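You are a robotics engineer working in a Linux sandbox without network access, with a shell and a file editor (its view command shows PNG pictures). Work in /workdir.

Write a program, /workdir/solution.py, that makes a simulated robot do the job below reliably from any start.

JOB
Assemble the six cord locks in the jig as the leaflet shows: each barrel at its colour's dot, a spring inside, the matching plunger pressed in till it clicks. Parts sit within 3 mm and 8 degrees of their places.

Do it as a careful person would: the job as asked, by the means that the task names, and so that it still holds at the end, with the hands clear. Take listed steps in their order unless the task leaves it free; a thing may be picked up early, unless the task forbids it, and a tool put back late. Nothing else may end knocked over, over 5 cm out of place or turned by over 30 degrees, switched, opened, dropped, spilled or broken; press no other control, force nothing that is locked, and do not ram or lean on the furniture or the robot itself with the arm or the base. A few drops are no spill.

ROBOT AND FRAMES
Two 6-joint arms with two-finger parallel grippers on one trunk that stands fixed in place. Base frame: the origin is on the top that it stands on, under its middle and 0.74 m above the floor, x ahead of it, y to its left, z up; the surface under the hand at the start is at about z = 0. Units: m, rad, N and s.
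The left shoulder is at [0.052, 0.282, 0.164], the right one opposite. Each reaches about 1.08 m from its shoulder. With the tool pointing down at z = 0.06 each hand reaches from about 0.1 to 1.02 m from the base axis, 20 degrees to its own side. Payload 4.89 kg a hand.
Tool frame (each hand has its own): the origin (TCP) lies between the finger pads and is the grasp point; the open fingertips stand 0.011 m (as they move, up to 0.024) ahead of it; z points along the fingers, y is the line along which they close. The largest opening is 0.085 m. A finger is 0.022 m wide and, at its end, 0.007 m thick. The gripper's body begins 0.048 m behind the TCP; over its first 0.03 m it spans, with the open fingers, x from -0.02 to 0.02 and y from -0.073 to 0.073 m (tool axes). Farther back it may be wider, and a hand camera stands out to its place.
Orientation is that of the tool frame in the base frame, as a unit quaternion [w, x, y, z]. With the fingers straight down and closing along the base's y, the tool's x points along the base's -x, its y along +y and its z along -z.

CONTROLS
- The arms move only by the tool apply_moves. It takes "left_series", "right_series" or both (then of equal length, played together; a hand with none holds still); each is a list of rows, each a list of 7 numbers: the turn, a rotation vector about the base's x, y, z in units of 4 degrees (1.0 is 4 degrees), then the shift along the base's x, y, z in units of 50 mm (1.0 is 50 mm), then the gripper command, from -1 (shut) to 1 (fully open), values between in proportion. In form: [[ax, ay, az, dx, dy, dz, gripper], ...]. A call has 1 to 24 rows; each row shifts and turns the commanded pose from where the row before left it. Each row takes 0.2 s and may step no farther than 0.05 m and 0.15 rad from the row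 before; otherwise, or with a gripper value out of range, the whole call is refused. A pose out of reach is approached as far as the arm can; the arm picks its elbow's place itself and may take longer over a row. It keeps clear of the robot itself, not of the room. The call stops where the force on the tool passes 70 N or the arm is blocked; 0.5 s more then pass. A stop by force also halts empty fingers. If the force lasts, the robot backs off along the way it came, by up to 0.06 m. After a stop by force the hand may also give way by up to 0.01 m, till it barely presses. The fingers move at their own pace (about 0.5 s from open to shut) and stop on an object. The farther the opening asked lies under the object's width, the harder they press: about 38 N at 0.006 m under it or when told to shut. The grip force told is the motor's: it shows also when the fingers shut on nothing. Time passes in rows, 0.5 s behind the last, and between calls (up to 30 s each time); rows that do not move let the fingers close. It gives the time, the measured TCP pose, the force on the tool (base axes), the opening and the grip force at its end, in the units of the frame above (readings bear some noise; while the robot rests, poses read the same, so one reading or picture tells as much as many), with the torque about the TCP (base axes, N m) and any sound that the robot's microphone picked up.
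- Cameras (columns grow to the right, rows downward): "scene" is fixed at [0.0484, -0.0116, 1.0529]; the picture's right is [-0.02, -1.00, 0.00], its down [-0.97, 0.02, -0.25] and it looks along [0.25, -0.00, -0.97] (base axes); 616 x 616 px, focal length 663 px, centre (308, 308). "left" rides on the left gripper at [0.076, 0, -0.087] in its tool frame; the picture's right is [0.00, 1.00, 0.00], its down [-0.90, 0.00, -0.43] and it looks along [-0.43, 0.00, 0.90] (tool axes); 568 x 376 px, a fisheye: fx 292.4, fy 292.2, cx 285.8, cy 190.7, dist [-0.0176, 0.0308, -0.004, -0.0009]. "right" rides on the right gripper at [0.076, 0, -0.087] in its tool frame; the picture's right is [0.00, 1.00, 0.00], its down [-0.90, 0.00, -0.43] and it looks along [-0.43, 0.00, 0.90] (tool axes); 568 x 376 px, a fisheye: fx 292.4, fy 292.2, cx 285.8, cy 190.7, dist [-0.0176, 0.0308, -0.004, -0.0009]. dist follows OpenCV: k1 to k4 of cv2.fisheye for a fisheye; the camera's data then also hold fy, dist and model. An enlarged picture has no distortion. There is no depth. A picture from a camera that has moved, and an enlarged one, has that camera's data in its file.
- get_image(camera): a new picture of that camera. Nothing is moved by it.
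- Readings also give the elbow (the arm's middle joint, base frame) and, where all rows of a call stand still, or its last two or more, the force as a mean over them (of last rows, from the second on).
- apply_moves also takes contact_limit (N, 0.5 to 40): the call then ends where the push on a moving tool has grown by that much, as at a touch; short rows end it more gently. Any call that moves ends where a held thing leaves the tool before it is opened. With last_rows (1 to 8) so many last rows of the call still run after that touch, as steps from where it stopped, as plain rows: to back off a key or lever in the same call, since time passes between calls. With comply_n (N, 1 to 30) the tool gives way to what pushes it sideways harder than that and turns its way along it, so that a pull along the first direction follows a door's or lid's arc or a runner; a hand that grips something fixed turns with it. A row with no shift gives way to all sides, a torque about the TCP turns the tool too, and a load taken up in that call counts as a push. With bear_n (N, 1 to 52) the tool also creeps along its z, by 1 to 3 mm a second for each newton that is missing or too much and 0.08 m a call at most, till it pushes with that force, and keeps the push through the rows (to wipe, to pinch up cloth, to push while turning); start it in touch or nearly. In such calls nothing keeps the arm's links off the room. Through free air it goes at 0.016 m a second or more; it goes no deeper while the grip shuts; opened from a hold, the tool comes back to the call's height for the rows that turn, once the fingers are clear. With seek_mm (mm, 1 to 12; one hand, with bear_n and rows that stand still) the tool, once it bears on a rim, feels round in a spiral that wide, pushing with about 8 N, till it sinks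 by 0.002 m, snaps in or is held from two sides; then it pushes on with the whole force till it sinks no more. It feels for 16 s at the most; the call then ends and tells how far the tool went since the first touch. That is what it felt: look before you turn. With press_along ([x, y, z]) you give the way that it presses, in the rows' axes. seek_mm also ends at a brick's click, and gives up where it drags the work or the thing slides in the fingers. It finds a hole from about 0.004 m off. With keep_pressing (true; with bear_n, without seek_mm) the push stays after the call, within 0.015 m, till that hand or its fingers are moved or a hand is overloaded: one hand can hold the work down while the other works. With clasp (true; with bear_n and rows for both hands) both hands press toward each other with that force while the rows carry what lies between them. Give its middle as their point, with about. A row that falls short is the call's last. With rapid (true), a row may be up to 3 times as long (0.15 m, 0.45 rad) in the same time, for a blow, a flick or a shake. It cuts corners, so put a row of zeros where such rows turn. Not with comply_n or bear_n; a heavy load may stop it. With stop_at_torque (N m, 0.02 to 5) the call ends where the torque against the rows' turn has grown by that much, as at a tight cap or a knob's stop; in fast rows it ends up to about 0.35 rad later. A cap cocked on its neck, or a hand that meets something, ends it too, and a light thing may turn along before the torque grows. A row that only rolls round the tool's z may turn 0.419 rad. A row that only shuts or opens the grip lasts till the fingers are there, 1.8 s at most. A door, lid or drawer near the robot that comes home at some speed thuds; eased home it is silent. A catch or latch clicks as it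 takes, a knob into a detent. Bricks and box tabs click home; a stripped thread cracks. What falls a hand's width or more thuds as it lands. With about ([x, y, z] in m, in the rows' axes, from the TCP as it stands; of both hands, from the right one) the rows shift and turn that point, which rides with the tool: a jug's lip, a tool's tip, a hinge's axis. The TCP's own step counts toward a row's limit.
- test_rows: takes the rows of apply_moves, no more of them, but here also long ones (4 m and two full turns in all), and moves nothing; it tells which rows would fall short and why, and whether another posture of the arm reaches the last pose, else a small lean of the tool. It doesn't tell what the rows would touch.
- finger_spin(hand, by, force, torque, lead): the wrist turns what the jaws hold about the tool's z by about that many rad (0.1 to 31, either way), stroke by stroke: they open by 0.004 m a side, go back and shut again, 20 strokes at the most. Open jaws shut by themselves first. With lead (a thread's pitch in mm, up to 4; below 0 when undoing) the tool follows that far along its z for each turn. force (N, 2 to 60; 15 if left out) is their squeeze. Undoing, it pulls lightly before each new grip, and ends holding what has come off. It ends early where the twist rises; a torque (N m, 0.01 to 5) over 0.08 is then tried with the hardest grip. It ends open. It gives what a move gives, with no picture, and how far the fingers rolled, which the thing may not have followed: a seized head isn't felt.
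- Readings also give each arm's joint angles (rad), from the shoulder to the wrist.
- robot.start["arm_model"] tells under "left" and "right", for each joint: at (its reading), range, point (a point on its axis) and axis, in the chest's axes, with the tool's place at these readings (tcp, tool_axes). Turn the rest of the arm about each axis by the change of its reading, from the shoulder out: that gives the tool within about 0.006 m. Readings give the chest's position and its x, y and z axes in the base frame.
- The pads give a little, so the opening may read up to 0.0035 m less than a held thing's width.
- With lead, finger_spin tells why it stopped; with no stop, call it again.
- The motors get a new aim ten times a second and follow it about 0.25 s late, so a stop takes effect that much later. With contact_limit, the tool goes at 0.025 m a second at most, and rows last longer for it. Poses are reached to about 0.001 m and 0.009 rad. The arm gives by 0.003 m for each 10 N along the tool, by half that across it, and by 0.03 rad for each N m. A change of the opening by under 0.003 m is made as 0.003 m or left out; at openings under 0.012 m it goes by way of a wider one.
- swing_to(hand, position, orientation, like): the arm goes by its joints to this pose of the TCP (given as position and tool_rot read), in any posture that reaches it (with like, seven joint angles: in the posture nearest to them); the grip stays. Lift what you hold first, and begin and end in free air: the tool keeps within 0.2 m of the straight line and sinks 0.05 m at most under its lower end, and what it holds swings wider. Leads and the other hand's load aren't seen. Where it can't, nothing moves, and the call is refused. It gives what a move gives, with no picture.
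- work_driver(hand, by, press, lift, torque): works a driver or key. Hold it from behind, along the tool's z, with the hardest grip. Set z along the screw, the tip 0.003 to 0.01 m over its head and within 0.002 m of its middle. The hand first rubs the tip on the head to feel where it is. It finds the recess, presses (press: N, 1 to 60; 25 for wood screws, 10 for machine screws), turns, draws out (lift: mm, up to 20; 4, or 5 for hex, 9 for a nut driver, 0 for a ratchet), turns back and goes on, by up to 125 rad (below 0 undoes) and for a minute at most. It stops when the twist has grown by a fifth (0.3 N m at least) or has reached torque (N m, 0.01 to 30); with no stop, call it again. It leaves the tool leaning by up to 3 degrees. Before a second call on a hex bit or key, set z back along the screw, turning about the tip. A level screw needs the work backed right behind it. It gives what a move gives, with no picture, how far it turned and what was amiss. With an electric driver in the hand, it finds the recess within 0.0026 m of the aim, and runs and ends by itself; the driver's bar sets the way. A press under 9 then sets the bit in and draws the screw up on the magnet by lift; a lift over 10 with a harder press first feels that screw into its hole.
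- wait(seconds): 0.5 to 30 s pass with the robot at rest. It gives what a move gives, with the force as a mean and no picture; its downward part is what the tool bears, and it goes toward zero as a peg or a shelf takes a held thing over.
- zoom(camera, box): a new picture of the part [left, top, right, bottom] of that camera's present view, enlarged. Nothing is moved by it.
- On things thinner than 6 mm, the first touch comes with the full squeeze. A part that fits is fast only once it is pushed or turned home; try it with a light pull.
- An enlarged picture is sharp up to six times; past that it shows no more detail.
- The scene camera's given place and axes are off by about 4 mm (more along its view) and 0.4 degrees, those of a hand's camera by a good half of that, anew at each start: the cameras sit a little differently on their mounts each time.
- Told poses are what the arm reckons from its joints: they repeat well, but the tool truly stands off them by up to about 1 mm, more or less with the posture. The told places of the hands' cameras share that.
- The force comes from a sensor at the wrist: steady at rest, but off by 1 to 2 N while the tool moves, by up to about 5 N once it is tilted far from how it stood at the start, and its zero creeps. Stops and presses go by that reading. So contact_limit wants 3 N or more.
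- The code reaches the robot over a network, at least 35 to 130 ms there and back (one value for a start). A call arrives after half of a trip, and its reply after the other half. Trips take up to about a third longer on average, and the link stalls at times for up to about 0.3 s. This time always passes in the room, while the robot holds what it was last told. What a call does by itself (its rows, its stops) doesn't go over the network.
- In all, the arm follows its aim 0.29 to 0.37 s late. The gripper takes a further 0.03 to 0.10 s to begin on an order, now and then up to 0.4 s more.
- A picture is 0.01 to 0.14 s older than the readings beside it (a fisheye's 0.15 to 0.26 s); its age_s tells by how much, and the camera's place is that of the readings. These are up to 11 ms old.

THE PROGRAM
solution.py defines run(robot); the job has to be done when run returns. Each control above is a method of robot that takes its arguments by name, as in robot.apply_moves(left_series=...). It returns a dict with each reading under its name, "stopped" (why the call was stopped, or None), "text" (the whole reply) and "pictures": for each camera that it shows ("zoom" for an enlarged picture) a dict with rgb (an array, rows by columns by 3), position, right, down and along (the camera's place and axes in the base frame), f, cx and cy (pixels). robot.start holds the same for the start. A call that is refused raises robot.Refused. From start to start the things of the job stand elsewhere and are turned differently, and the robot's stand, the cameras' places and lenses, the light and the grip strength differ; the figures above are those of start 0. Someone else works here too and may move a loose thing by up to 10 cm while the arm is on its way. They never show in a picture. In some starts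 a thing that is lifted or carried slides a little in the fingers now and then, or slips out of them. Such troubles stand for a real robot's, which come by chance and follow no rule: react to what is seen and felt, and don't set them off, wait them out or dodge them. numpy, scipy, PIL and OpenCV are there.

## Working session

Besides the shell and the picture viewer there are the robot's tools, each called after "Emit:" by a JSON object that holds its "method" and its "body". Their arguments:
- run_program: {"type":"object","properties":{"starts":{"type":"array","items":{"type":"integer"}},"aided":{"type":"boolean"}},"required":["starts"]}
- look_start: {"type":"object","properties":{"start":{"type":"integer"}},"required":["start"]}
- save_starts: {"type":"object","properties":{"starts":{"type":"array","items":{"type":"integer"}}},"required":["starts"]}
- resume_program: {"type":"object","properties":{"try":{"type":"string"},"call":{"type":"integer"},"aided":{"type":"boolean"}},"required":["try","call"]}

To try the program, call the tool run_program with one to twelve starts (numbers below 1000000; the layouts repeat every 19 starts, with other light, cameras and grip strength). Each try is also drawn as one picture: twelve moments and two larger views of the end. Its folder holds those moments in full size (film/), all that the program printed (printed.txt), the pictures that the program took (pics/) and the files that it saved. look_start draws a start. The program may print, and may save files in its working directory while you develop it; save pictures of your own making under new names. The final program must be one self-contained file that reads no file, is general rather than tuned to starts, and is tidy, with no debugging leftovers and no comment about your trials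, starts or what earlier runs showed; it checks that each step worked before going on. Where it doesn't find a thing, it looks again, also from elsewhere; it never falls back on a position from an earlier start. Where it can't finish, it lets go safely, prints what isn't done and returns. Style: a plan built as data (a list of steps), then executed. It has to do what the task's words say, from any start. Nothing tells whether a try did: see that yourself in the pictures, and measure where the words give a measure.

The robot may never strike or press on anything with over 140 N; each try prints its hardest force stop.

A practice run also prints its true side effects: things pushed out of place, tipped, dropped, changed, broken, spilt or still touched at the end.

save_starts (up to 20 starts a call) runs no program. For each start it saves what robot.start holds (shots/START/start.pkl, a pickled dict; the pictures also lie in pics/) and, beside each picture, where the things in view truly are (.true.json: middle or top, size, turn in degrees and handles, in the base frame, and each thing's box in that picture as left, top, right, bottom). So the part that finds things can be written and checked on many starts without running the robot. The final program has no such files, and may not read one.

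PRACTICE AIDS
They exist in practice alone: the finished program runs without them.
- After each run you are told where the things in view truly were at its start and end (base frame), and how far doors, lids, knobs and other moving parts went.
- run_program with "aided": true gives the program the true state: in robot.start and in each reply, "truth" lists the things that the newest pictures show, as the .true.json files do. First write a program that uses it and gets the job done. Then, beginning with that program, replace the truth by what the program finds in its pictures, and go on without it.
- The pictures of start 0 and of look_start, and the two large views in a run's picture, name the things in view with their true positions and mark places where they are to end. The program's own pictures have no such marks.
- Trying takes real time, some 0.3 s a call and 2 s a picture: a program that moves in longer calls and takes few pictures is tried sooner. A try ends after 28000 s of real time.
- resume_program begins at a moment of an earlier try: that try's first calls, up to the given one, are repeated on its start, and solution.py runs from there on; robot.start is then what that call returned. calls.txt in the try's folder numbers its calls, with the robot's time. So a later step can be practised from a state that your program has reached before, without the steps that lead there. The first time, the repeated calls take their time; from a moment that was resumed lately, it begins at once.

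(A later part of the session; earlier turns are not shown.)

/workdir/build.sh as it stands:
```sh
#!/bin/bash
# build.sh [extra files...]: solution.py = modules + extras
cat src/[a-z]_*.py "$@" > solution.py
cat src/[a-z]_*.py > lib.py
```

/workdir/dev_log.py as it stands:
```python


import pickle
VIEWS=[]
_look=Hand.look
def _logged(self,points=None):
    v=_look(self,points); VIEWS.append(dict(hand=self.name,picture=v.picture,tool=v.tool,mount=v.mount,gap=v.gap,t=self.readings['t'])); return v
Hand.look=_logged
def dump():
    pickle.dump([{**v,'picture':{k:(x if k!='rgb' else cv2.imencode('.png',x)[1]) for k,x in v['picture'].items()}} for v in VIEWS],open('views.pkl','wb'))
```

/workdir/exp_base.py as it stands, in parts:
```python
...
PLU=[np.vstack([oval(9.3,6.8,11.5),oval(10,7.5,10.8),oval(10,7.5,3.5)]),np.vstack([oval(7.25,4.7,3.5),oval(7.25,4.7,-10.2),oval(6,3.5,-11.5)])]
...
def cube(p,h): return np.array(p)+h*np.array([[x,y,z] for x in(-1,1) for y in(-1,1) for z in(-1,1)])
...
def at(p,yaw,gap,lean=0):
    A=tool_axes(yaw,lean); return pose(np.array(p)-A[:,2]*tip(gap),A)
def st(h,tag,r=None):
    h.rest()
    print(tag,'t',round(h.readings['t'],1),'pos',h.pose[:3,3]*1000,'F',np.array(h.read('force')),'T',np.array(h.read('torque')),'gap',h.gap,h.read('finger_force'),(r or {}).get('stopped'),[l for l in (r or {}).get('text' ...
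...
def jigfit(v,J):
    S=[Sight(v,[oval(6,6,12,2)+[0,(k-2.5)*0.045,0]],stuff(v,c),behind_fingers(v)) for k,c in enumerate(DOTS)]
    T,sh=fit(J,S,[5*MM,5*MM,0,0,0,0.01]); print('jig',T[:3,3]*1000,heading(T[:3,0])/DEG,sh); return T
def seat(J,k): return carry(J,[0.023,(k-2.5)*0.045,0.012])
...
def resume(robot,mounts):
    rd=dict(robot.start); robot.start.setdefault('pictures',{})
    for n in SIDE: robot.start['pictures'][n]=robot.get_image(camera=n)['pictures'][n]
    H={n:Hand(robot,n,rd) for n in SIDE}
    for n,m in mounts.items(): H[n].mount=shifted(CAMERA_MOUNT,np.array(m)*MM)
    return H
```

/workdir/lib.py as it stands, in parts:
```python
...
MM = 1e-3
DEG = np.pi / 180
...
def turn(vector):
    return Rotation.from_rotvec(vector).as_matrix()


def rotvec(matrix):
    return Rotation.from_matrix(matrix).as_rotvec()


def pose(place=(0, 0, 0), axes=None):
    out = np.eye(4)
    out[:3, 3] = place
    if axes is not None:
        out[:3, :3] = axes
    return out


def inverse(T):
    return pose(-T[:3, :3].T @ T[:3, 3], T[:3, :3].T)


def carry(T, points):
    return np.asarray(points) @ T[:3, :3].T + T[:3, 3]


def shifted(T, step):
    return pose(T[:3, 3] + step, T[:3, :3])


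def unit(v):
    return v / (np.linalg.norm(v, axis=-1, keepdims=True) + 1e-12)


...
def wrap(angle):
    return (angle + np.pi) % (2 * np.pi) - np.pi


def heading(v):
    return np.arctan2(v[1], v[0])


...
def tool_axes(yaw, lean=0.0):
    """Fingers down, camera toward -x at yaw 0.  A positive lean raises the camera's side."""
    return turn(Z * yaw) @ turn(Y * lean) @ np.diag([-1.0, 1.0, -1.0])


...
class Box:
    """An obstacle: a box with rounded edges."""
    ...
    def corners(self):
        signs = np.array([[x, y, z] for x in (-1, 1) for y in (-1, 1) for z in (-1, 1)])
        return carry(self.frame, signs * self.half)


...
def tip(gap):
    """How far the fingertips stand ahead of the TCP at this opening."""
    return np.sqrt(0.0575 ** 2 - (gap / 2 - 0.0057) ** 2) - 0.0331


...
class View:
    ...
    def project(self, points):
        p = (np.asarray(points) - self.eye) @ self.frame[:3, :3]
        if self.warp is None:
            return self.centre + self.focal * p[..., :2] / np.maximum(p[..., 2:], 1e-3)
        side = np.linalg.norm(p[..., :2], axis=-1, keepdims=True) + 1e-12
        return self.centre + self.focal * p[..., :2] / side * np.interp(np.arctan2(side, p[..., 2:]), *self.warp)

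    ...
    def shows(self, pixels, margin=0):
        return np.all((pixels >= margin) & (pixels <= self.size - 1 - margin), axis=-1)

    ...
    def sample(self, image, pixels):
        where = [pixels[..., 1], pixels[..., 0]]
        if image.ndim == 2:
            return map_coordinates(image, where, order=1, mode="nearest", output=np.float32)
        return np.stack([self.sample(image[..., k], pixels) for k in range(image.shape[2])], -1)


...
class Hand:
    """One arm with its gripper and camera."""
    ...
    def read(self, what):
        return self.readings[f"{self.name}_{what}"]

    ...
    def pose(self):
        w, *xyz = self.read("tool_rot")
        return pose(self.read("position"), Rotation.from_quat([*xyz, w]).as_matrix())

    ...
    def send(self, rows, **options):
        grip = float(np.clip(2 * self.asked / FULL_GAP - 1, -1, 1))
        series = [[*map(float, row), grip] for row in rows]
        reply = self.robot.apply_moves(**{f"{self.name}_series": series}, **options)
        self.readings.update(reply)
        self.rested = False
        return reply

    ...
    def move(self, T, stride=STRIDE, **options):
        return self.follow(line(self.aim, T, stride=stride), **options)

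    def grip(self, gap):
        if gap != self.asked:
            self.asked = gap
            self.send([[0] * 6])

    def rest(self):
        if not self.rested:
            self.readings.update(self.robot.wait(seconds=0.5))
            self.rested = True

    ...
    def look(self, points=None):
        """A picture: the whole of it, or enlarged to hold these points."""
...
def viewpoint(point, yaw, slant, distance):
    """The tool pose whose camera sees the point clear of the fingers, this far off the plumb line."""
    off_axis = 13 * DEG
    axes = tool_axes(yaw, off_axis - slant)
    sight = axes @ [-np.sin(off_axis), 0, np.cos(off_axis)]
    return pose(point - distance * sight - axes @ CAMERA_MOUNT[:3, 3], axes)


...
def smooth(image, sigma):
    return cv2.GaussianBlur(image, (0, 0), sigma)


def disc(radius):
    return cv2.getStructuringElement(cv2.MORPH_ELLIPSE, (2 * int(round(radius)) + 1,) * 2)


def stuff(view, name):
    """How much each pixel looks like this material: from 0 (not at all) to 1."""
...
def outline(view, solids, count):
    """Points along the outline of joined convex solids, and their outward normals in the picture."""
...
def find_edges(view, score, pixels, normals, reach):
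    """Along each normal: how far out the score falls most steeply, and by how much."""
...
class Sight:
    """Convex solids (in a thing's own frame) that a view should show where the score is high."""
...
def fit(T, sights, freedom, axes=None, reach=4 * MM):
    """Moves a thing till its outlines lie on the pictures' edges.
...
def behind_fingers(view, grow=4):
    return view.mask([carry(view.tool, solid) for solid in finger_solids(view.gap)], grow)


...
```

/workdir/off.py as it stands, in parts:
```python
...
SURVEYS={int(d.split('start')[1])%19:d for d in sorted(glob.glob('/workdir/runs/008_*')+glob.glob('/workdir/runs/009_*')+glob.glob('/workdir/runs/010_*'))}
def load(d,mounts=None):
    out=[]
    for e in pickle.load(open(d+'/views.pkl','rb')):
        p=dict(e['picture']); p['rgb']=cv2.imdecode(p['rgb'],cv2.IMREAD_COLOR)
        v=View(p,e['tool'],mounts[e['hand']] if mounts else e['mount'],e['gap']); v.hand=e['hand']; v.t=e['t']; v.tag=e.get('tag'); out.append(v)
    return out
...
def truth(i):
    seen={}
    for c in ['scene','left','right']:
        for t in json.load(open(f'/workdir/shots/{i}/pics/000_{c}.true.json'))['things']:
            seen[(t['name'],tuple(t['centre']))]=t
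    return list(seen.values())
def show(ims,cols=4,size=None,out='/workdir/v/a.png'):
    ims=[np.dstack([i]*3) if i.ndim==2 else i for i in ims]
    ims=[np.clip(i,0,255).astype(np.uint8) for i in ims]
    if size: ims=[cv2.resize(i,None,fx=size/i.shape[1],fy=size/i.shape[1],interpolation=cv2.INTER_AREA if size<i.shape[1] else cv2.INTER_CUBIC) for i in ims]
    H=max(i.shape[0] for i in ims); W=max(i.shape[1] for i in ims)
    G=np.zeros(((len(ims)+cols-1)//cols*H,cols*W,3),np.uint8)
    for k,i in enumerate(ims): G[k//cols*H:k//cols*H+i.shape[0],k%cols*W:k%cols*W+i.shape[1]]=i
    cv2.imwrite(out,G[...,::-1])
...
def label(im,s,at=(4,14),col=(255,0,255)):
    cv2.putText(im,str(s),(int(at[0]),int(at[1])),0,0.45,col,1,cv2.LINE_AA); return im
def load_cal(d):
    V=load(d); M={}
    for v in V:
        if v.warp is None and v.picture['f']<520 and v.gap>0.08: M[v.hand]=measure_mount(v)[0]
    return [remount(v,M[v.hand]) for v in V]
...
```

View /workdir/v/a.png

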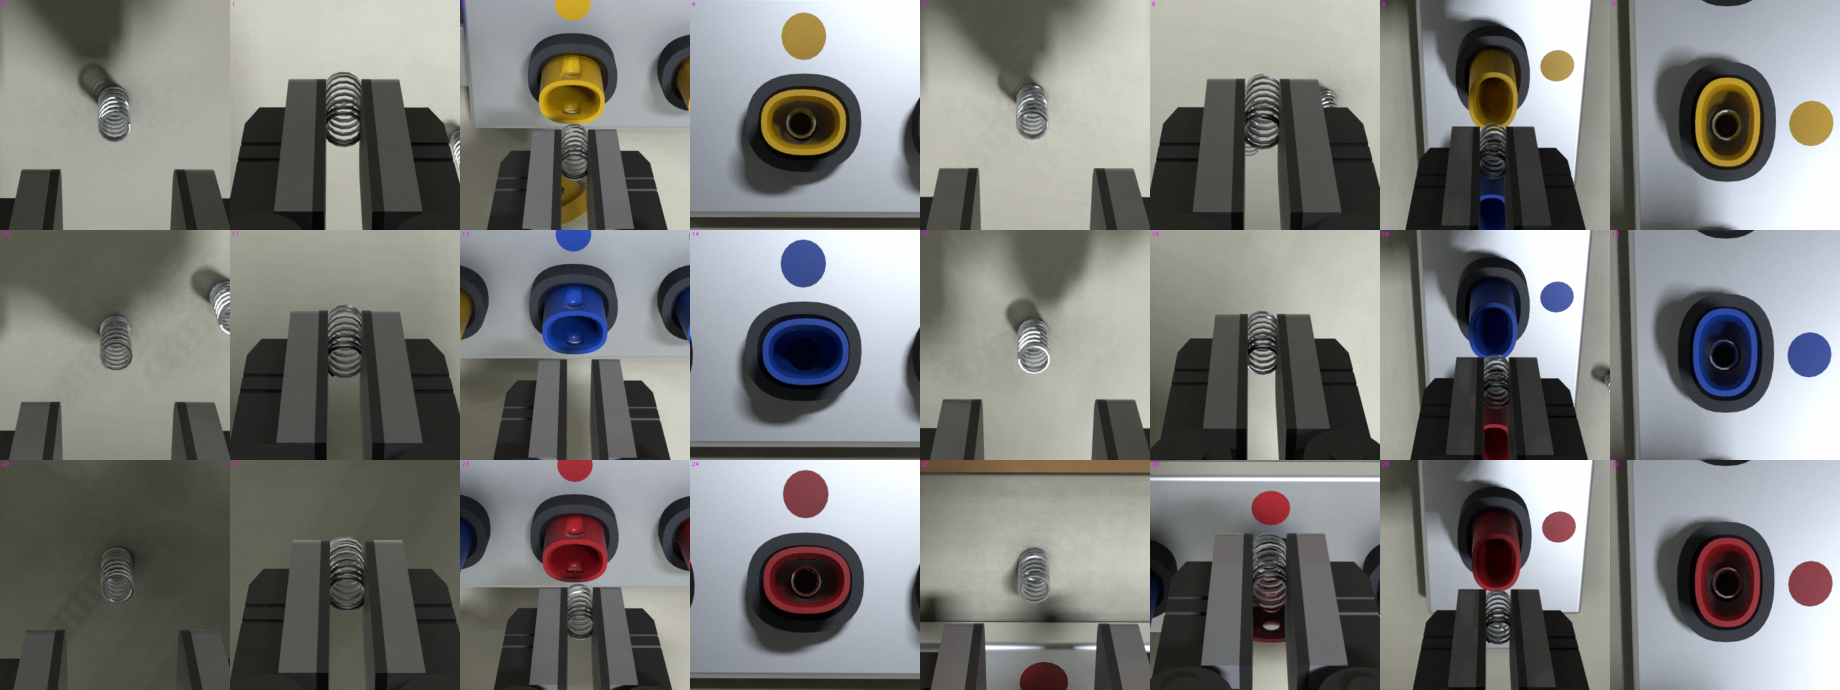

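```bash
cd /workdir
tail -2 runs/012_start15/calls.txt
cat >> dev_log.py <<'E'
_send=Hand.send
def _told(self,rows,**o):
    r=_send(self,rows,**o)
    extra=[l for l in r['text'].split('\n') if not l.startswith(('t:','left','right','chest','stopped'))]
    if extra or (r['stopped'] and 'as much as was asked' not in r['stopped']): print('   >>',r['t'],self.name,r['stopped'],extra,{k:v for k,v in r.items() if not k.startswith(('t','left','right','chest','stopped','pictures'))})
    return r
Hand.send=_told
E
sed -i "s/(r or {}).get('stopped'),\[l for.*/'STOP' if (r or {}).get('stopped') else '')/" exp_base.py
cat > exp3.py <<'E'
def press(h,s,yaw,mode):
    h.move(shifted(h.aim,Z*0.03)); h.move(at(s+Z*0.08,yaw,0)); h.grip(0.0); h.look(cube(s+Z*0.03,0.025))
    h.move(at(s+Z*0.055,yaw,0))
    r=h.move(at(s+Z*0.033,yaw,0),contact_limit=4); st(h,'touch',r); print(' tip z',(h.pose[2,3]-tip(0))*1000)
    if mode==0:
        for i in range(16):
            r=h.move(shifted(h.aim,-Z*0.001)); h.rest(); print('  step',round(h.aim[2,3]*1000-tip(0)*1000,1),round((h.pose[2,3]-tip(0))*1000,1),h.read('force'))
            if h.read('force')[2]>45: break
    elif mode==1:
        r=h.move(at(s+Z*0.03,yaw,0),contact_limit=40); st(h,'pressed',r); print(' tip z',(h.pose[2,3]-tip(0))*1000)
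    else:
        r=h.send([[0]*6]*10,bear_n=45); h.aim=h.pose; st(h,'bear',r); print(' tip z',(h.pose[2,3]-tip(0))*1000, r['stopped'])
    h.move(shifted(h.pose,Z*0.01)); r=h.move(at(s+Z*0.033,yaw,0),contact_limit=3); st(h,'retouch',r); print(' tip z',(h.pose[2,3]-tip(0))*1000)
    h.move(at(s+Z*0.08,yaw,0)); h.look(cube(s+Z*0.03,0.025))
def run(robot):
    H=resume(robot,dict(left=(0.62,1.8,1.68),right=(-4.01,-2.26,4.89))); h=H['right']
    J=pose((0.3222,0.0702,0),turn(Z*-0.2*DEG))
    for k,colour,p,yw,mode in ((4,'red',(0.259,-0.231,0.0165),-98,0),(0,'yellow',(0.253,-0.275,0.0165),-98,1)):
        P=pose(p,turn(Z*yw*DEG)); flat=k==4; w=0.015 if flat else 0.02
        yaw=wrap(yw*DEG+(np.pi if flat else np.pi/2))
        h.grip(w+0.012); h.move(at(P[:3,3]+Z*0.11,yaw,w)); h.move(at(P[:3,3]+Z*0.04,yaw,w))
        v=h.look(cube(P[:3,3],0.02)); P2,sh=fit(P,[Sight(v,PLU[:1],stuff(v,colour),behind_fingers(v))],[4*MM,4*MM,0,0,0,0.2])
        print(k,colour,'fit',(P2-P)[:3,3]*1000,rotvec(P2[:3,:3]@P[:3,:3].T)/DEG,sh); yaw+=rotvec(P2[:3,:3]@P[:3,:3].T)[2]
        G=at(P2[:3,3]+Z*0.004,yaw,w); h.move(shifted(G,Z*0.015)); r=h.move(G,contact_limit=8); st(h,'down',r)
        h.grip(w-0.007); st(h,'grip'); held=inverse(h.pose)@P2
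        h.move(shifted(G,Z*0.08)); v=h.look(cube(carry(h.pose,held[:3,3]),0.02))
        yaw2=np.pi/2 if flat else 0
        s=seat(J,k); h.move(at(s+Z*0.09,yaw2,w)); G=at(s+Z*(0.027+0.0155),yaw2,w)
        h.move(shifted(G,Z*0.02)); v=h.look(cube(s,0.05)); J=jigfit(v,J); s=seat(J,k); G=at(s+Z*(0.027+0.0155),yaw2,w)
        for off in ([(0,0)] if flat else [(2.5,0),(0,2.5),(1.5,0),(0,0)]):
            o=np.r_[off,0]*MM
            h.move(shifted(G,Z*0.004+o)); r=h.move(shifted(G,o-Z*0.014),contact_limit=4); st(h,f'in {off} goal {G[:3,3]*1000}',r)
            if off!=(0,0): h.move(shifted(h.pose,Z*0.016))
        h.grip(w+0.008); press(h,s,yaw2,mode)
    for k,colour,p,mode in ((1,'yellow',(0.403,-0.047,0.007),2),(3,'blue',(0.454,-0.214,0.007),1)):
        p=np.array(p); h.grip(0.032); h.move(at(h.aim[:3,3]*[1,1,0]+Z*0.12,0,0)); h.move(viewpoint(p,0,-20*DEG,0.2)); v=h.look(cube(p,0.02))
        lying=lambda a:turn(Z*a)@turn(Y*80*DEG)@turn(Z*np.pi/2)
        P,sh=max((fit(pose(p,lying(a)),[Sight(v,PLU,stuff(v,colour),behind_fingers(v))],[4*MM,4*MM,0,0,0,0.5]) for a in np.arange(12)*np.pi/6),key=lambda f:f[1])
        yaw=heading(P[:3,2]); print(k,colour,P[:3,3]*1000,yaw/DEG,sh); w=0.02
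        def grasp(P):
            A=tool_axes(heading(P[:3,2]),40*DEG); return pose(carry(P,[0,0,0.0075])+A@[0.003,0,0.0053-tip(w)],A)
        G=grasp(P); up=pose(G[:3,3]+Z*0.1,G[:3,:3]); h.move(up); h.move(shifted(G,Z*0.02-G[:3,2]*0.015)); v2=h.look(cube(P[:3,3],0.02))
        P2,sh=fit(P,[Sight(u,PLU,stuff(u,colour),behind_fingers(u)) for u in (v,v2)],[4*MM,4*MM,1*MM,0.1,0.1,0.3]); print(' refit',P2[:3,3]*1000,P2[:3,0],P2[:3,2],sh)
        G=grasp(P2); h.move(shifted(G,Z*0.012)); r=h.move(G,contact_limit=5); st(h,'down',r)
        h.grip(w-0.007); st(h,'grip'); held=inverse(h.pose)@P2; h.look(cube(carry(h.pose,held[:3,3]),0.02))
        h.move(shifted(G,Z*0.1)); v=h.look(cube(carry(h.pose,held[:3,3]),0.02))
        Q,sh=fit(h.pose@held,[Sight(v,PLU,stuff(v,colour))],[1*MM,1*MM,1*MM,0.1,0.1,0.1],h.pose[:3,:3]); D=inverse(v.tool)@Q
        print('held',(D-held)[:3,3]*1000,rotvec(D[:3,:3]@held[:3,:3].T)/DEG,sh,held[:3,:3].ravel())
        s=seat(J,k)
        def goal(s):
            return min((pose(s+Z*(0.027+0.0115),turn(Z*a))@inverse(held) for a in (np.pi/2,-np.pi/2)),key=lambda T:T[0,2]*-1)
        G=goal(s); print(G); h.move(shifted(G,Z*0.06)); h.move(shifted(G,Z*0.015)); v=h.look(cube(s+Z*0.02,0.04))
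        r=h.move(shifted(G,-Z*0.007),contact_limit=4); st(h,f'in goal {G[:3,3]*1000}',r); h.look(cube(s+Z*0.03,0.025))
        h.grip(w+0.008); h.look(cube(s+Z*0.03,0.025)); press(h,s,0,mode)
    h.move(shifted(h.aim,Z*0.04))
    dump()
E
./build.sh dev_log.py exp_base.py exp3.py
```

```text
364 401.7 s zoom
365 402.8 s apply_moves
```

Emit:
{"method": "resume_program", "body": {"try": "012_start15", "call": 365}}

```text
start 15: the program ran to its end; ended at 630 s after 211 calls; force stops 0; side effects: none; picture: runs/013_start15/film.png
truly, at the start (base frame, m): red barrel middle [0.396, 0.375, 0.018], turned -87.0 degrees; small spring middle [0.156, 0.174, 0.008], turned 178.0 degrees; red barrel middle [0.355, 0.424, 0.018], turned -109.0 degrees; small spring middle [0.136, 0.009, 0.008], turned -89.0 degrees; blue barrel middle [0.348, 0.334, 0.018], turned -92.0 degrees; small spring middle [0.294, 0.135, 0.008], turned -37.0 degrees; blue barrel middle [0.4, 0.42, 0.018], turned -75.0 degrees; small spring middle [0.14, 0.071, 0.008], turned 54.0 degrees; yellow barrel middle [0.351, 0.379, 0.018], turned -101.0 degrees; small spring middle [0.18, -0.061, 0.008], turned -161.0 degrees; yellow barrel middle [0.393, 0.33, 0.018], turned -84.0 degrees; small spring middle [0.114, 0.061, 0.008], turned 16.0 degrees; red plunger middle [0.259, -0.231, 0.017], turned -98.0 degrees; red plunger middle [0.518, -0.207, 0.007], turned -112.0 degrees; blue plunger middle [0.322, -0.092, 0.008], turned 76.0 degrees; blue plunger middle [0.454, -0.214, 0.007], turned 164.0 degrees
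truly, at the end (base frame, m): red barrel middle [0.345, 0.138, 0.026], turned -91.0 degrees; small spring middle [0.156, 0.174, 0.008], turned 178.0 degrees; red barrel middle [0.345, 0.183, 0.026], turned -90.0 degrees; blue barrel middle [0.345, 0.048, 0.026], turned -89.0 degrees; small spring middle [0.294, 0.135, 0.008], turned -37.0 degrees; blue barrel middle [0.345, 0.092, 0.026], turned -92.0 degrees; small spring middle [0.409, 0.054, 0.004], turned -49.0 degrees; yellow barrel middle [0.345, -0.043, 0.026], turned -90.0 degrees; yellow barrel middle [0.345, 0.003, 0.026], turned -90.0 degrees; small spring middle [0.114, 0.061, 0.008], turned 16.0 degrees; red plunger middle [0.345, 0.138, 0.042], turned -91.0 degrees; red plunger middle [0.518, -0.207, 0.007], turned -112.0 degrees; blue plunger middle [0.322, -0.092, 0.008], turned 76.0 degrees; blue plunger middle [0.345, 0.092, 0.042], turned 85.0 degrees; yellow plunger middle [0.345, -0.043, 0.042], turned -91.0 degrees; yellow plunger middle [0.345, 0.003, 0.042], turned 90.0 degrees
e ['heard: snap'] {'heard': 'snap'}
pressed t 524.6 pos [346.5 -42.3  76.2] F [-3.5 -1.8 28.4] T [0.01 0.2  0.01] gap 0.0 31.9 
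 tip z 52.0832192447006
retouch t 529.0 pos [345.7 -42.9  77.3] F [-0.1  0.   1.4] T [ 0.01 -0.02  0.01] gap 0.0 32.3 STOP
 tip z 53.18321924470059
1 yellow [403.22 -46.82   7.  ] 29.988240684144095 0.926829268292683
 refit [402.4  -46.74   5.27] [-0.48  0.87 -0.12] [0.85 0.5  0.17] 0.9161676646706587
down t 544.4 pos [417.7 -38.3  25.2] F [-0.8 -0.1 -0.8] T [-0.05 -0.02  0.05] gap 0.0319 0.2 STOP
grip t 547.3 pos [418.  -38.1  25.7] F [-1.2 -0.3  1.8] T [-0.05  0.01  0.05] gap 0.0195 24.5 
held [-0.23 -0.48  0.74] [1.55 4.87 1.85] 0.5862068965517241 [-0.09  0.76 -0.64  0.99  0.12 -0.    0.07 -0.64 -0.77]
[[-0.76 -0.12  0.64  0.33]
 [-0.09  0.99  0.07 -0.  ]
 [-0.64 -0.   -0.77  0.07]
 [ 0.    0.    0.    1.  ]]
in goal [328.78  -0.15  71.59] t 558.1 pos [329.1  -1.3  64.9] F [1.  0.1 1.4] T [0.03 0.27 0.08] gap 0.0195 24.9 
touch t 569.8 pos [346.2   1.6  78.1] F [-0.2  0.   2. ] T [ 0.   -0.04  0.02] gap 0.0 31.7 STOP
 tip z 53.9832192447006
   >> 572.5 right None ['heard: snap'] {'heard': 'snap'}
bear t 573.7 pos [347.3   2.9  75.9] F [-4.1 -4.4 44.8] T [-0.18  0.26  0.02] gap 0.0 32.2 
 tip z 51.78321924470059 None
retouch t 577.9 pos [347.8   2.2  76.7] F [-0.9  0.7  5.8] T [-0.02 -0.02  0.01] gap 0.0 31.9 STOP
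 tip z 52.5832192447006
3 blue [ 455.04 -213.83    7.  ] 75.1570376943255 0.9069767441860465
 refit [ 454.3  -213.95    5.38] [-0.96  0.27 -0.12] [0.25 0.95 0.17] 0.9764705882352941
down t 594.6 pos [ 458.6 -196.5   25. ] F [-1.  -0.5 -0.7] T [-0.02 -0.1   0.09] gap 0.0319 0.0 STOP
grip t 597.4 pos [ 458.6 -196.1   25.5] F [-1.7 -1.4  3.6] T [-0.02 -0.11  0.09] gap 0.0195 25.0 
held [-1.02  0.35  1.29] [0.98 3.89 2.47] 0.6091954022988506 [-0.09  0.76 -0.65  0.99  0.12  0.    0.08 -0.64 -0.76]
[[-0.76 -0.12  0.64  0.33]
 [-0.09  0.99  0.08  0.09]
 [-0.65  0.   -0.76  0.07]
 [ 0.    0.    0.    1.  ]]
in goal [329.3   90.63  72.  ] t 609.0 pos [330.1  91.2  64.3] F [ 1.  -0.9  0.8] T [0.09 0.2  0.13] gap 0.0195 25.4 
touch t 620.5 pos [347.1  93.6  78.5] F [0.  0.  1.2] T [ 0.01 -0.05  0.01] gap 0.0 31.8 STOP
 tip z 54.3832192447006
   >> 621.7 right None ['heard: snap'] {'heard': 'snap'}
pressed t 622.9 pos [346.9  93.2  77.1] F [-0.5  0.2 25.4] T [0.   0.04 0.  ] gap 0.0 32.0 
 tip z 52.9832192447006
retouch t 627.1 pos [345.2  91.3  77.5] F [0.4 0.1 1.7] T [ 0.05 -0.06  0.01] gap 0.0 29.6 STOP
 tip z 53.3832192447006
```

```bash
cd /workdir && cut -c1-170 runs/013_start15/printed.txt | head -48; python3 - <<'E'
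exec(open('off.py').read())
V=load('runs/013_start15')
show([label(v.rgb.copy(),i) for i,v in enumerate(V)],7,260)
E
```

```text
4 red fit [0.35 0.87 0.  ] [ 0.   -0.    0.91] 0.9916666666666667
down t 413.4 pos [ 259.  -229.    45.3] F [-0.2 -0.1 -0.1] T [ 0.02 -0.03  0.02] gap 0.0275 0.1 
grip t 416.4 pos [ 259.  -229.    45.3] F [-0.3 -0.2 -0.1] T [ 0.03 -0.05  0.01] gap 0.0147 26.5 
jig [322.12  70.47  -0.  ] -0.19281480359607206 1.0
in (0, 0) goal [345.35 137.89  78.87] t 427.5 pos [345.4 138.7  71.8] F [-0.5  0.2  1.2] T [-0.02 -0.07  0.01] gap 0.0147 25.6 STOP
touch t 436.6 pos [344.9 138.2  78.2] F [-0.2  0.   1.2] T [-0.01 -0.04  0.02] gap 0.0 31.5 STOP
 tip z 54.0832192447006
  step 53.1 54.1 [0.1, -0.1, 2.6]
  step 52.1 54.0 [-0.6, -0.2, 5.1]
  step 51.1 53.9 [-0.9, -1.3, 7.4]
  step 53.9 53.9 [-1.4, -1.7, 9.8]
  step 52.9 54.1 [-2.0, -2.3, 12.1]
  step 51.9 54.0 [-2.5, -2.7, 14.4]
   >> 449.9 right None ['heard: snap'] {'heard': 'snap'}
  step 50.9 52.9 [-3.0, -3.5, 15.0]
  step 52.9 52.9 [-3.1, -3.8, 17.0]
  step 51.9 52.9 [-4.5, -3.6, 19.6]
  step 50.9 52.8 [-3.6, -2.6, 21.1]
  step 49.9 52.8 [-4.0, -5.2, 24.1]
  step 52.8 52.8 [-4.6, -3.5, 25.8]
  step 51.8 52.8 [-5.1, -6.3, 28.5]
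  step 50.8 52.8 [-5.5, -6.6, 31.0]
  step 49.8 52.7 [-4.9, -5.6, 32.7]
  step 52.7 52.7 [-6.1, -7.8, 35.5]
retouch t 474.1 pos [344.9 138.6  77.2] F [-0.4  0.2  0.9] T [-0.04 -0.03  0.01] gap 0.0 33.9 STOP
 tip z 53.0832192447006
0 yellow fit [ 0.27 -0.26  0.  ] [ 0.   -0.    0.36] 0.825
down t 486.6 pos [ 253.3 -275.9   45.3] F [-0.1 -0.1  0.2] T [ 0.   -0.02  0.02] gap 0.0319 0.2 
grip t 489.6 pos [ 253.3 -275.9   45.3] F [0.  0.  0.4] T [ 0.   -0.01  0.01] gap 0.0199 24.7 
jig [322.87  69.92  -0.  ] -0.18878419757608833 1.0
in (2.5, 0) goal [345.5  -42.66  78.74] t 500.1 pos [348.6 -43.1  79. ] F [0.2 0.1 0.8] T [-0.01  0.01  0.01] gap 0.0199 25.1 STOP
in (0, 2.5) goal [345.5  -42.66  78.74] t 504.3 pos [345.1 -40.2  79.1] F [-0.1  0.4  1.2] T [-0.02 -0.02  0.02] gap 0.0199 24.7 STOP
in (1.5, 0) goal [345.5  -42.66  78.74] t 508.5 pos [347.5 -42.4  79.1] F [0.1 0.1 0.9] T [ 0.   -0.06  0.  ] gap 0.0199 25.1 STOP
in (0, 0) goal [345.5  -42.66  78.74] t 513.0 pos [345.1 -42.6  71.5] F [-0.5  0.   1.5] T [ 0.   -0.02  0.01] gap 0.0199 25.4 STOP
touch t 522.3 pos [345.8 -42.7  78.2] F [ 0.1 -0.4  2. ] T [ 0.05 -0.01  0.01] gap 0.0 31.7 STOP
 tip z 54.0832192447006
   >> 523.5 right None ['heard: snap'] {'heard': 'snap'}
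pressed t 524.6 pos [346.5 -42.3  76.2] F [-3.5 -1.8 28.4] T [0.01 0.2  0.01] gap 0.0 31.9 
 tip z 52.0832192447006
retouch t 529.0 pos [345.7 -42.9  77.3] F [-0.1  0.   1.4] T [ 0.01 -0.02  0.01] gap 0.0 32.3 STOP
 tip z 53.18321924470059
1 yellow [403.22 -46.82   7.  ] 29.988240684144095 0.926829268292683
 refit [402.4  -46.74   5.27] [-0.48  0.87 -0.12] [0.85 0.5  0.17] 0.9161676646706587
down t 544.4 pos [417.7 -38.3  25.2] F [-0.8 -0.1 -0.8] T [-0.05 -0.02  0.05] gap 0.0319 0.2 STOP
grip t 547.3 pos [418.  -38.1  25.7] F [-1.2 -0.3  1.8] T [-0.05  0.01  0.05] gap 0.0195 24.5 
held [-0.23 -0.48  0.74] [1.55 4.87 1.85] 0.5862068965517241 [-0.09  0.76 -0.64  0.99  0.12 -0.    0.07 -0.64 -0.77]
[[-0.76 -0.12  0.64  0.33]
 [-0.09  0.99  0.07 -0.  ]
```

View /workdir/v/a.png

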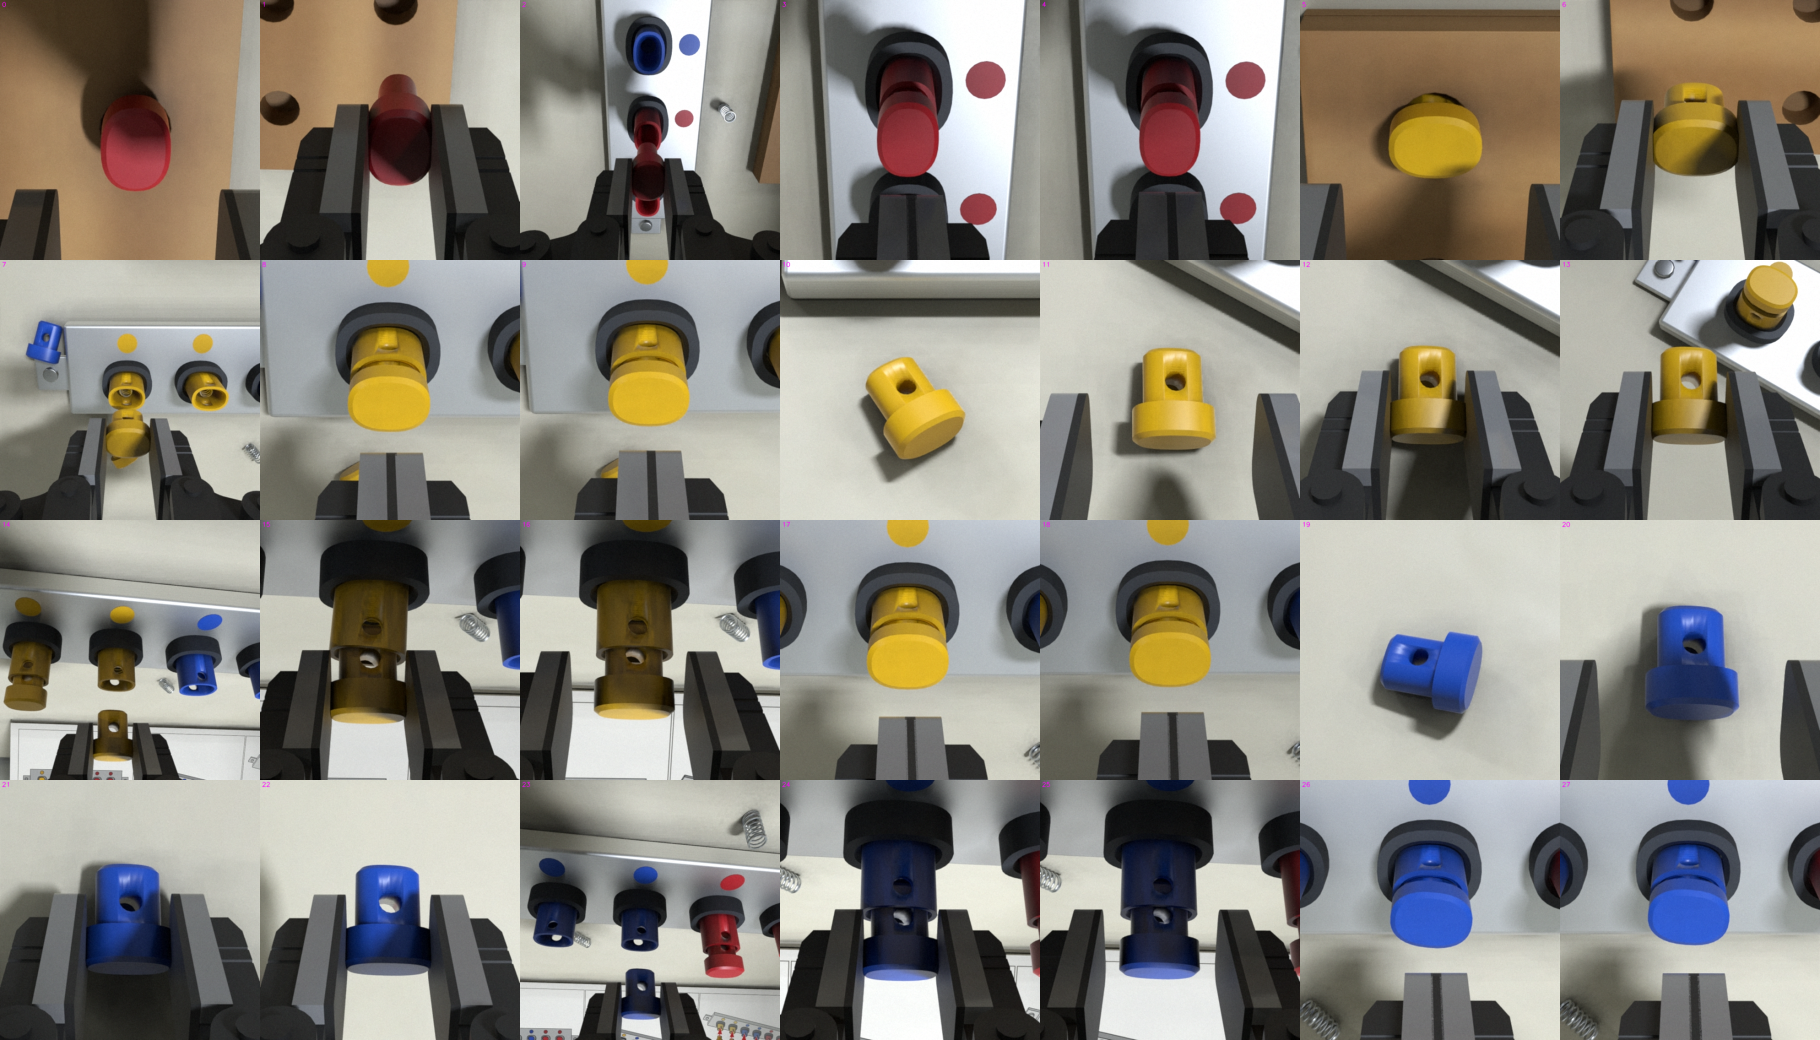

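```bash
cd /workdir
cat > t1.py <<'E'
exec(open('off.py').read())
ims=[];err=[]
for i,d in sorted(SURVEYS.items()):
    V=[v for v in load_cal(d) if v.warp is None and v.picture['f']>700]
    n=0
    for t in truth(i):
        if 'spring' not in t['name']: continue
        p=np.array(t['centre'])
        v=min(V,key=lambda v:np.abs(v.project(p)-284).max()); c=v.project(p).astype(int)
        if not v.shows(c,30): continue
        if p[2]<0.01 and n>=1: continue
        n+=p[2]<0.01
        rgb=v.rgb.astype(np.float32); f=smooth(rgb,1.5); cool=(f[...,2]-f[...,0]*0.5-f[...,1]*0.5)/(f.sum(-1)+12)
        top=cool-cv2.morphologyEx(smooth(cool,1.5),cv2.MORPH_OPEN,disc(13))
        g=np.log(rgb.sum(-1)+60); e=smooth(abs(smooth(g,0.6)-smooth(g,1.4)),1.5)
        s=(slice(c[1]-30,c[1]+30),slice(c[0]-30,c[0]+30))
        ims.append(label(cv2.resize(np.vstack([rgb[s],np.dstack([top[s]*6000]*3),np.dstack([e[s]*4000]*3)]).clip(0,255).astype(np.uint8),None,fx=2,fy=2,interpolation=cv2.INTER_CUBIC),i))
print(len(ims))
show(ims[:45],15)
E
python3 t1.py
```

```text
23
```

View /workdir/v/a.png

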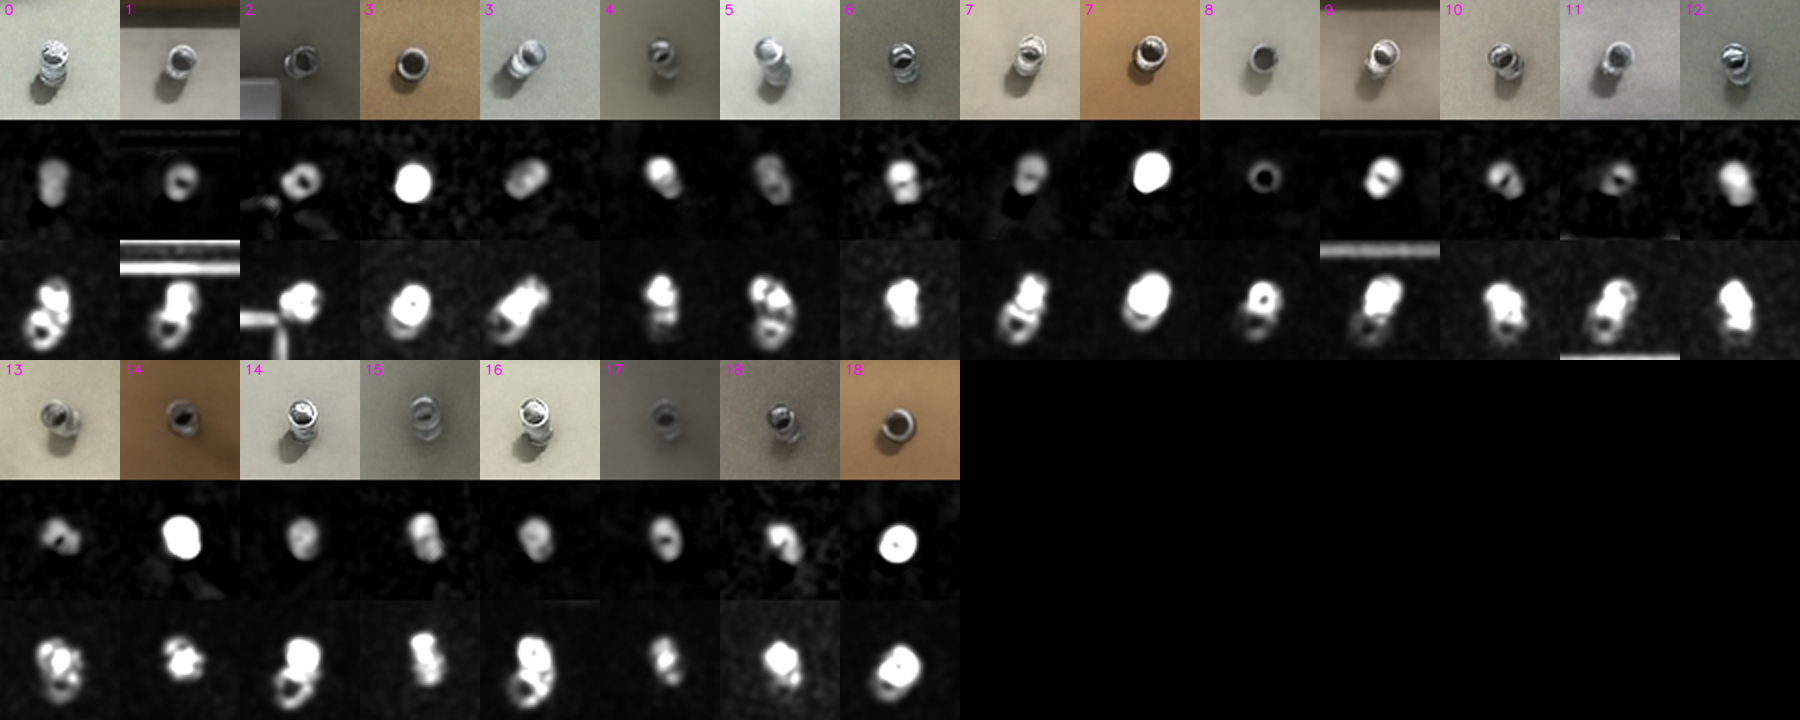

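```bash
cd /workdir && cat > t1.py <<'E'
exec(open('off.py').read())
from scipy.optimize import least_squares
def box(h): return [Box(pose((0,0,h[2]/2)),(h[0]/2,h[1]/2,h[2]/2)).corners()]
for i in (1,3,5,7,10,14,16):
    A=load_cal(SURVEYS[i]); V=[v for v in A if v.warp is None and v.picture['f']>700]
    xs=np.arange(0,0.6,MM); ys=np.arange(-0.6,0.6,MM); P=np.stack([*np.meshgrid(xs,ys,indexing='ij'),np.full((len(xs),len(ys)),0.016)],-1)
    S=np.zeros(P.shape[:2]); N=S.copy()
    for v in V:
        px=v.project(P); ok=v.shows(px,2); S[ok]+=v.sample(stuff(v,'wood'),px[ok]); N+=ok
    m=cv2.morphologyEx((S>0.55*np.maximum(N,1)).astype(np.uint8),cv2.MORPH_OPEN,disc(2))
    for c in cv2.findContours(m,cv2.RETR_EXTERNAL,cv2.CHAIN_APPROX_SIMPLE)[0]:
        (cy,cx),(w,h),a=cv2.minAreaRect(c)
        if w*h<3000: continue
        b=cv2.boxPoints(((cy,cx),(w,h),a))[:,::-1]*MM+[0,-0.6]; e=max((b[1]-b[0],b[2]-b[1]),key=np.linalg.norm)
        T=pose((*b.mean(0),0),turn(Z*heading(e))); dims=np.array([max(w,h)*MM,min(w,h)*MM,0.016])
        if dims[0]>0.3: print(i,'big',dims); continue
        W=[v for v in A if v.warp is None]
        for reach in(8,4,3):
            D=[]
            for v in W:
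                pts,nr=outline(v,[carry(T,box(dims)[0])],200); px=v.project(pts); ok=v.shows(px,6)&(v.sample(behind_fingers(v),px)<0.01)
                if ok.sum()<30: continue
                mm,f=find_edges(v,stuff(v,'wood'),px[ok],nr[ok],reach); D.append((v,(px[ok]+mm[:,None]*nr[ok])[f>0.3]))
            def res(p):
                o=[]
                for k,(v,U) in enumerate(D):
                    Q=v.project(carry(pose((p[0]*MM+p[6+2*k]*MM,p[1]*MM+p[7+2*k]*MM,0),turn(Z*p[2])),box(p[3:6]*MM)[0])); Q=Q[cv2.convexHull(Q.astype(np.float32),returnPoints=False)[:,0]]; n=unit((np.roll(Q,-1,0)-Q)[:,::-1]*[1,-1])
                    o.append((U@n.T-(Q*n).sum(1)).max(1))
                return np.r_[np.concatenate(o),p[6:]*2]
            p=least_squares(res,np.r_[T[:2,3]/MM,heading(T[:3,0]),dims/MM,np.zeros(2*len(D))],loss='cauchy').x
            T=pose((p[0]*MM,p[1]*MM,0),turn(Z*p[2])); dims=p[3:6]*MM
        print(i,round(max(w,h)),round(min(w,h)),p[:6].round(1))
ims=[]
for i in (3,7):
    A=load_cal(SURVEYS[i]); ims+=[cv2.resize(v.rgb,None,fx=1.6,fy=1.6,interpolation=cv2.INTER_CUBIC) for v in A if v.warp is not None]
show(ims,2)
E
python3 t1.py
```

```text
1 229 46 [196.  -30.1   1.6 229.8  44.4  14.6]
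1 152 94 [ 202.9 -281.9    1.3  150.5   91.    15.8]
3 152 91 [ 336.8 -322.9    1.6  149.7   90.7   15.1]
3 228 45 [268.6  -9.7   1.6 231.1  44.9   9.3]
5 151 90 [ 285.3 -271.3    1.6  150.    91.2   16.7]
5 229 46 [194.8  18.    1.6 228.7  43.2  16.3]
7 150 91 [ 284.2 -268.3    1.6  149.7   92.    19.8]
7 231 47 [219.4  58.7   1.6 230.2  43.9  18.9]
10 154 93 [ 240.7 -371.6    1.6  150.6   91.7   15.4]
10 232 47 [197.5 -79.5   1.6 231.4  44.   17.3]
10 151 26 [-502.7  637.2   -0.  1333.6  168.4   16. ]
14 150 91 [ 285.1 -220.9    1.6  149.7   91.3   17.8]
14 233 47 [212.6  88.5   1.6 231.3  44.2  16.3]
14 big [0.572 0.039 0.016]
16 153 92 [ 309.3 -313.1    1.2  150.    91.    17.1]
16 229 45 [245.6 -30.9   1.6 230.2  44.7  13.6]
```

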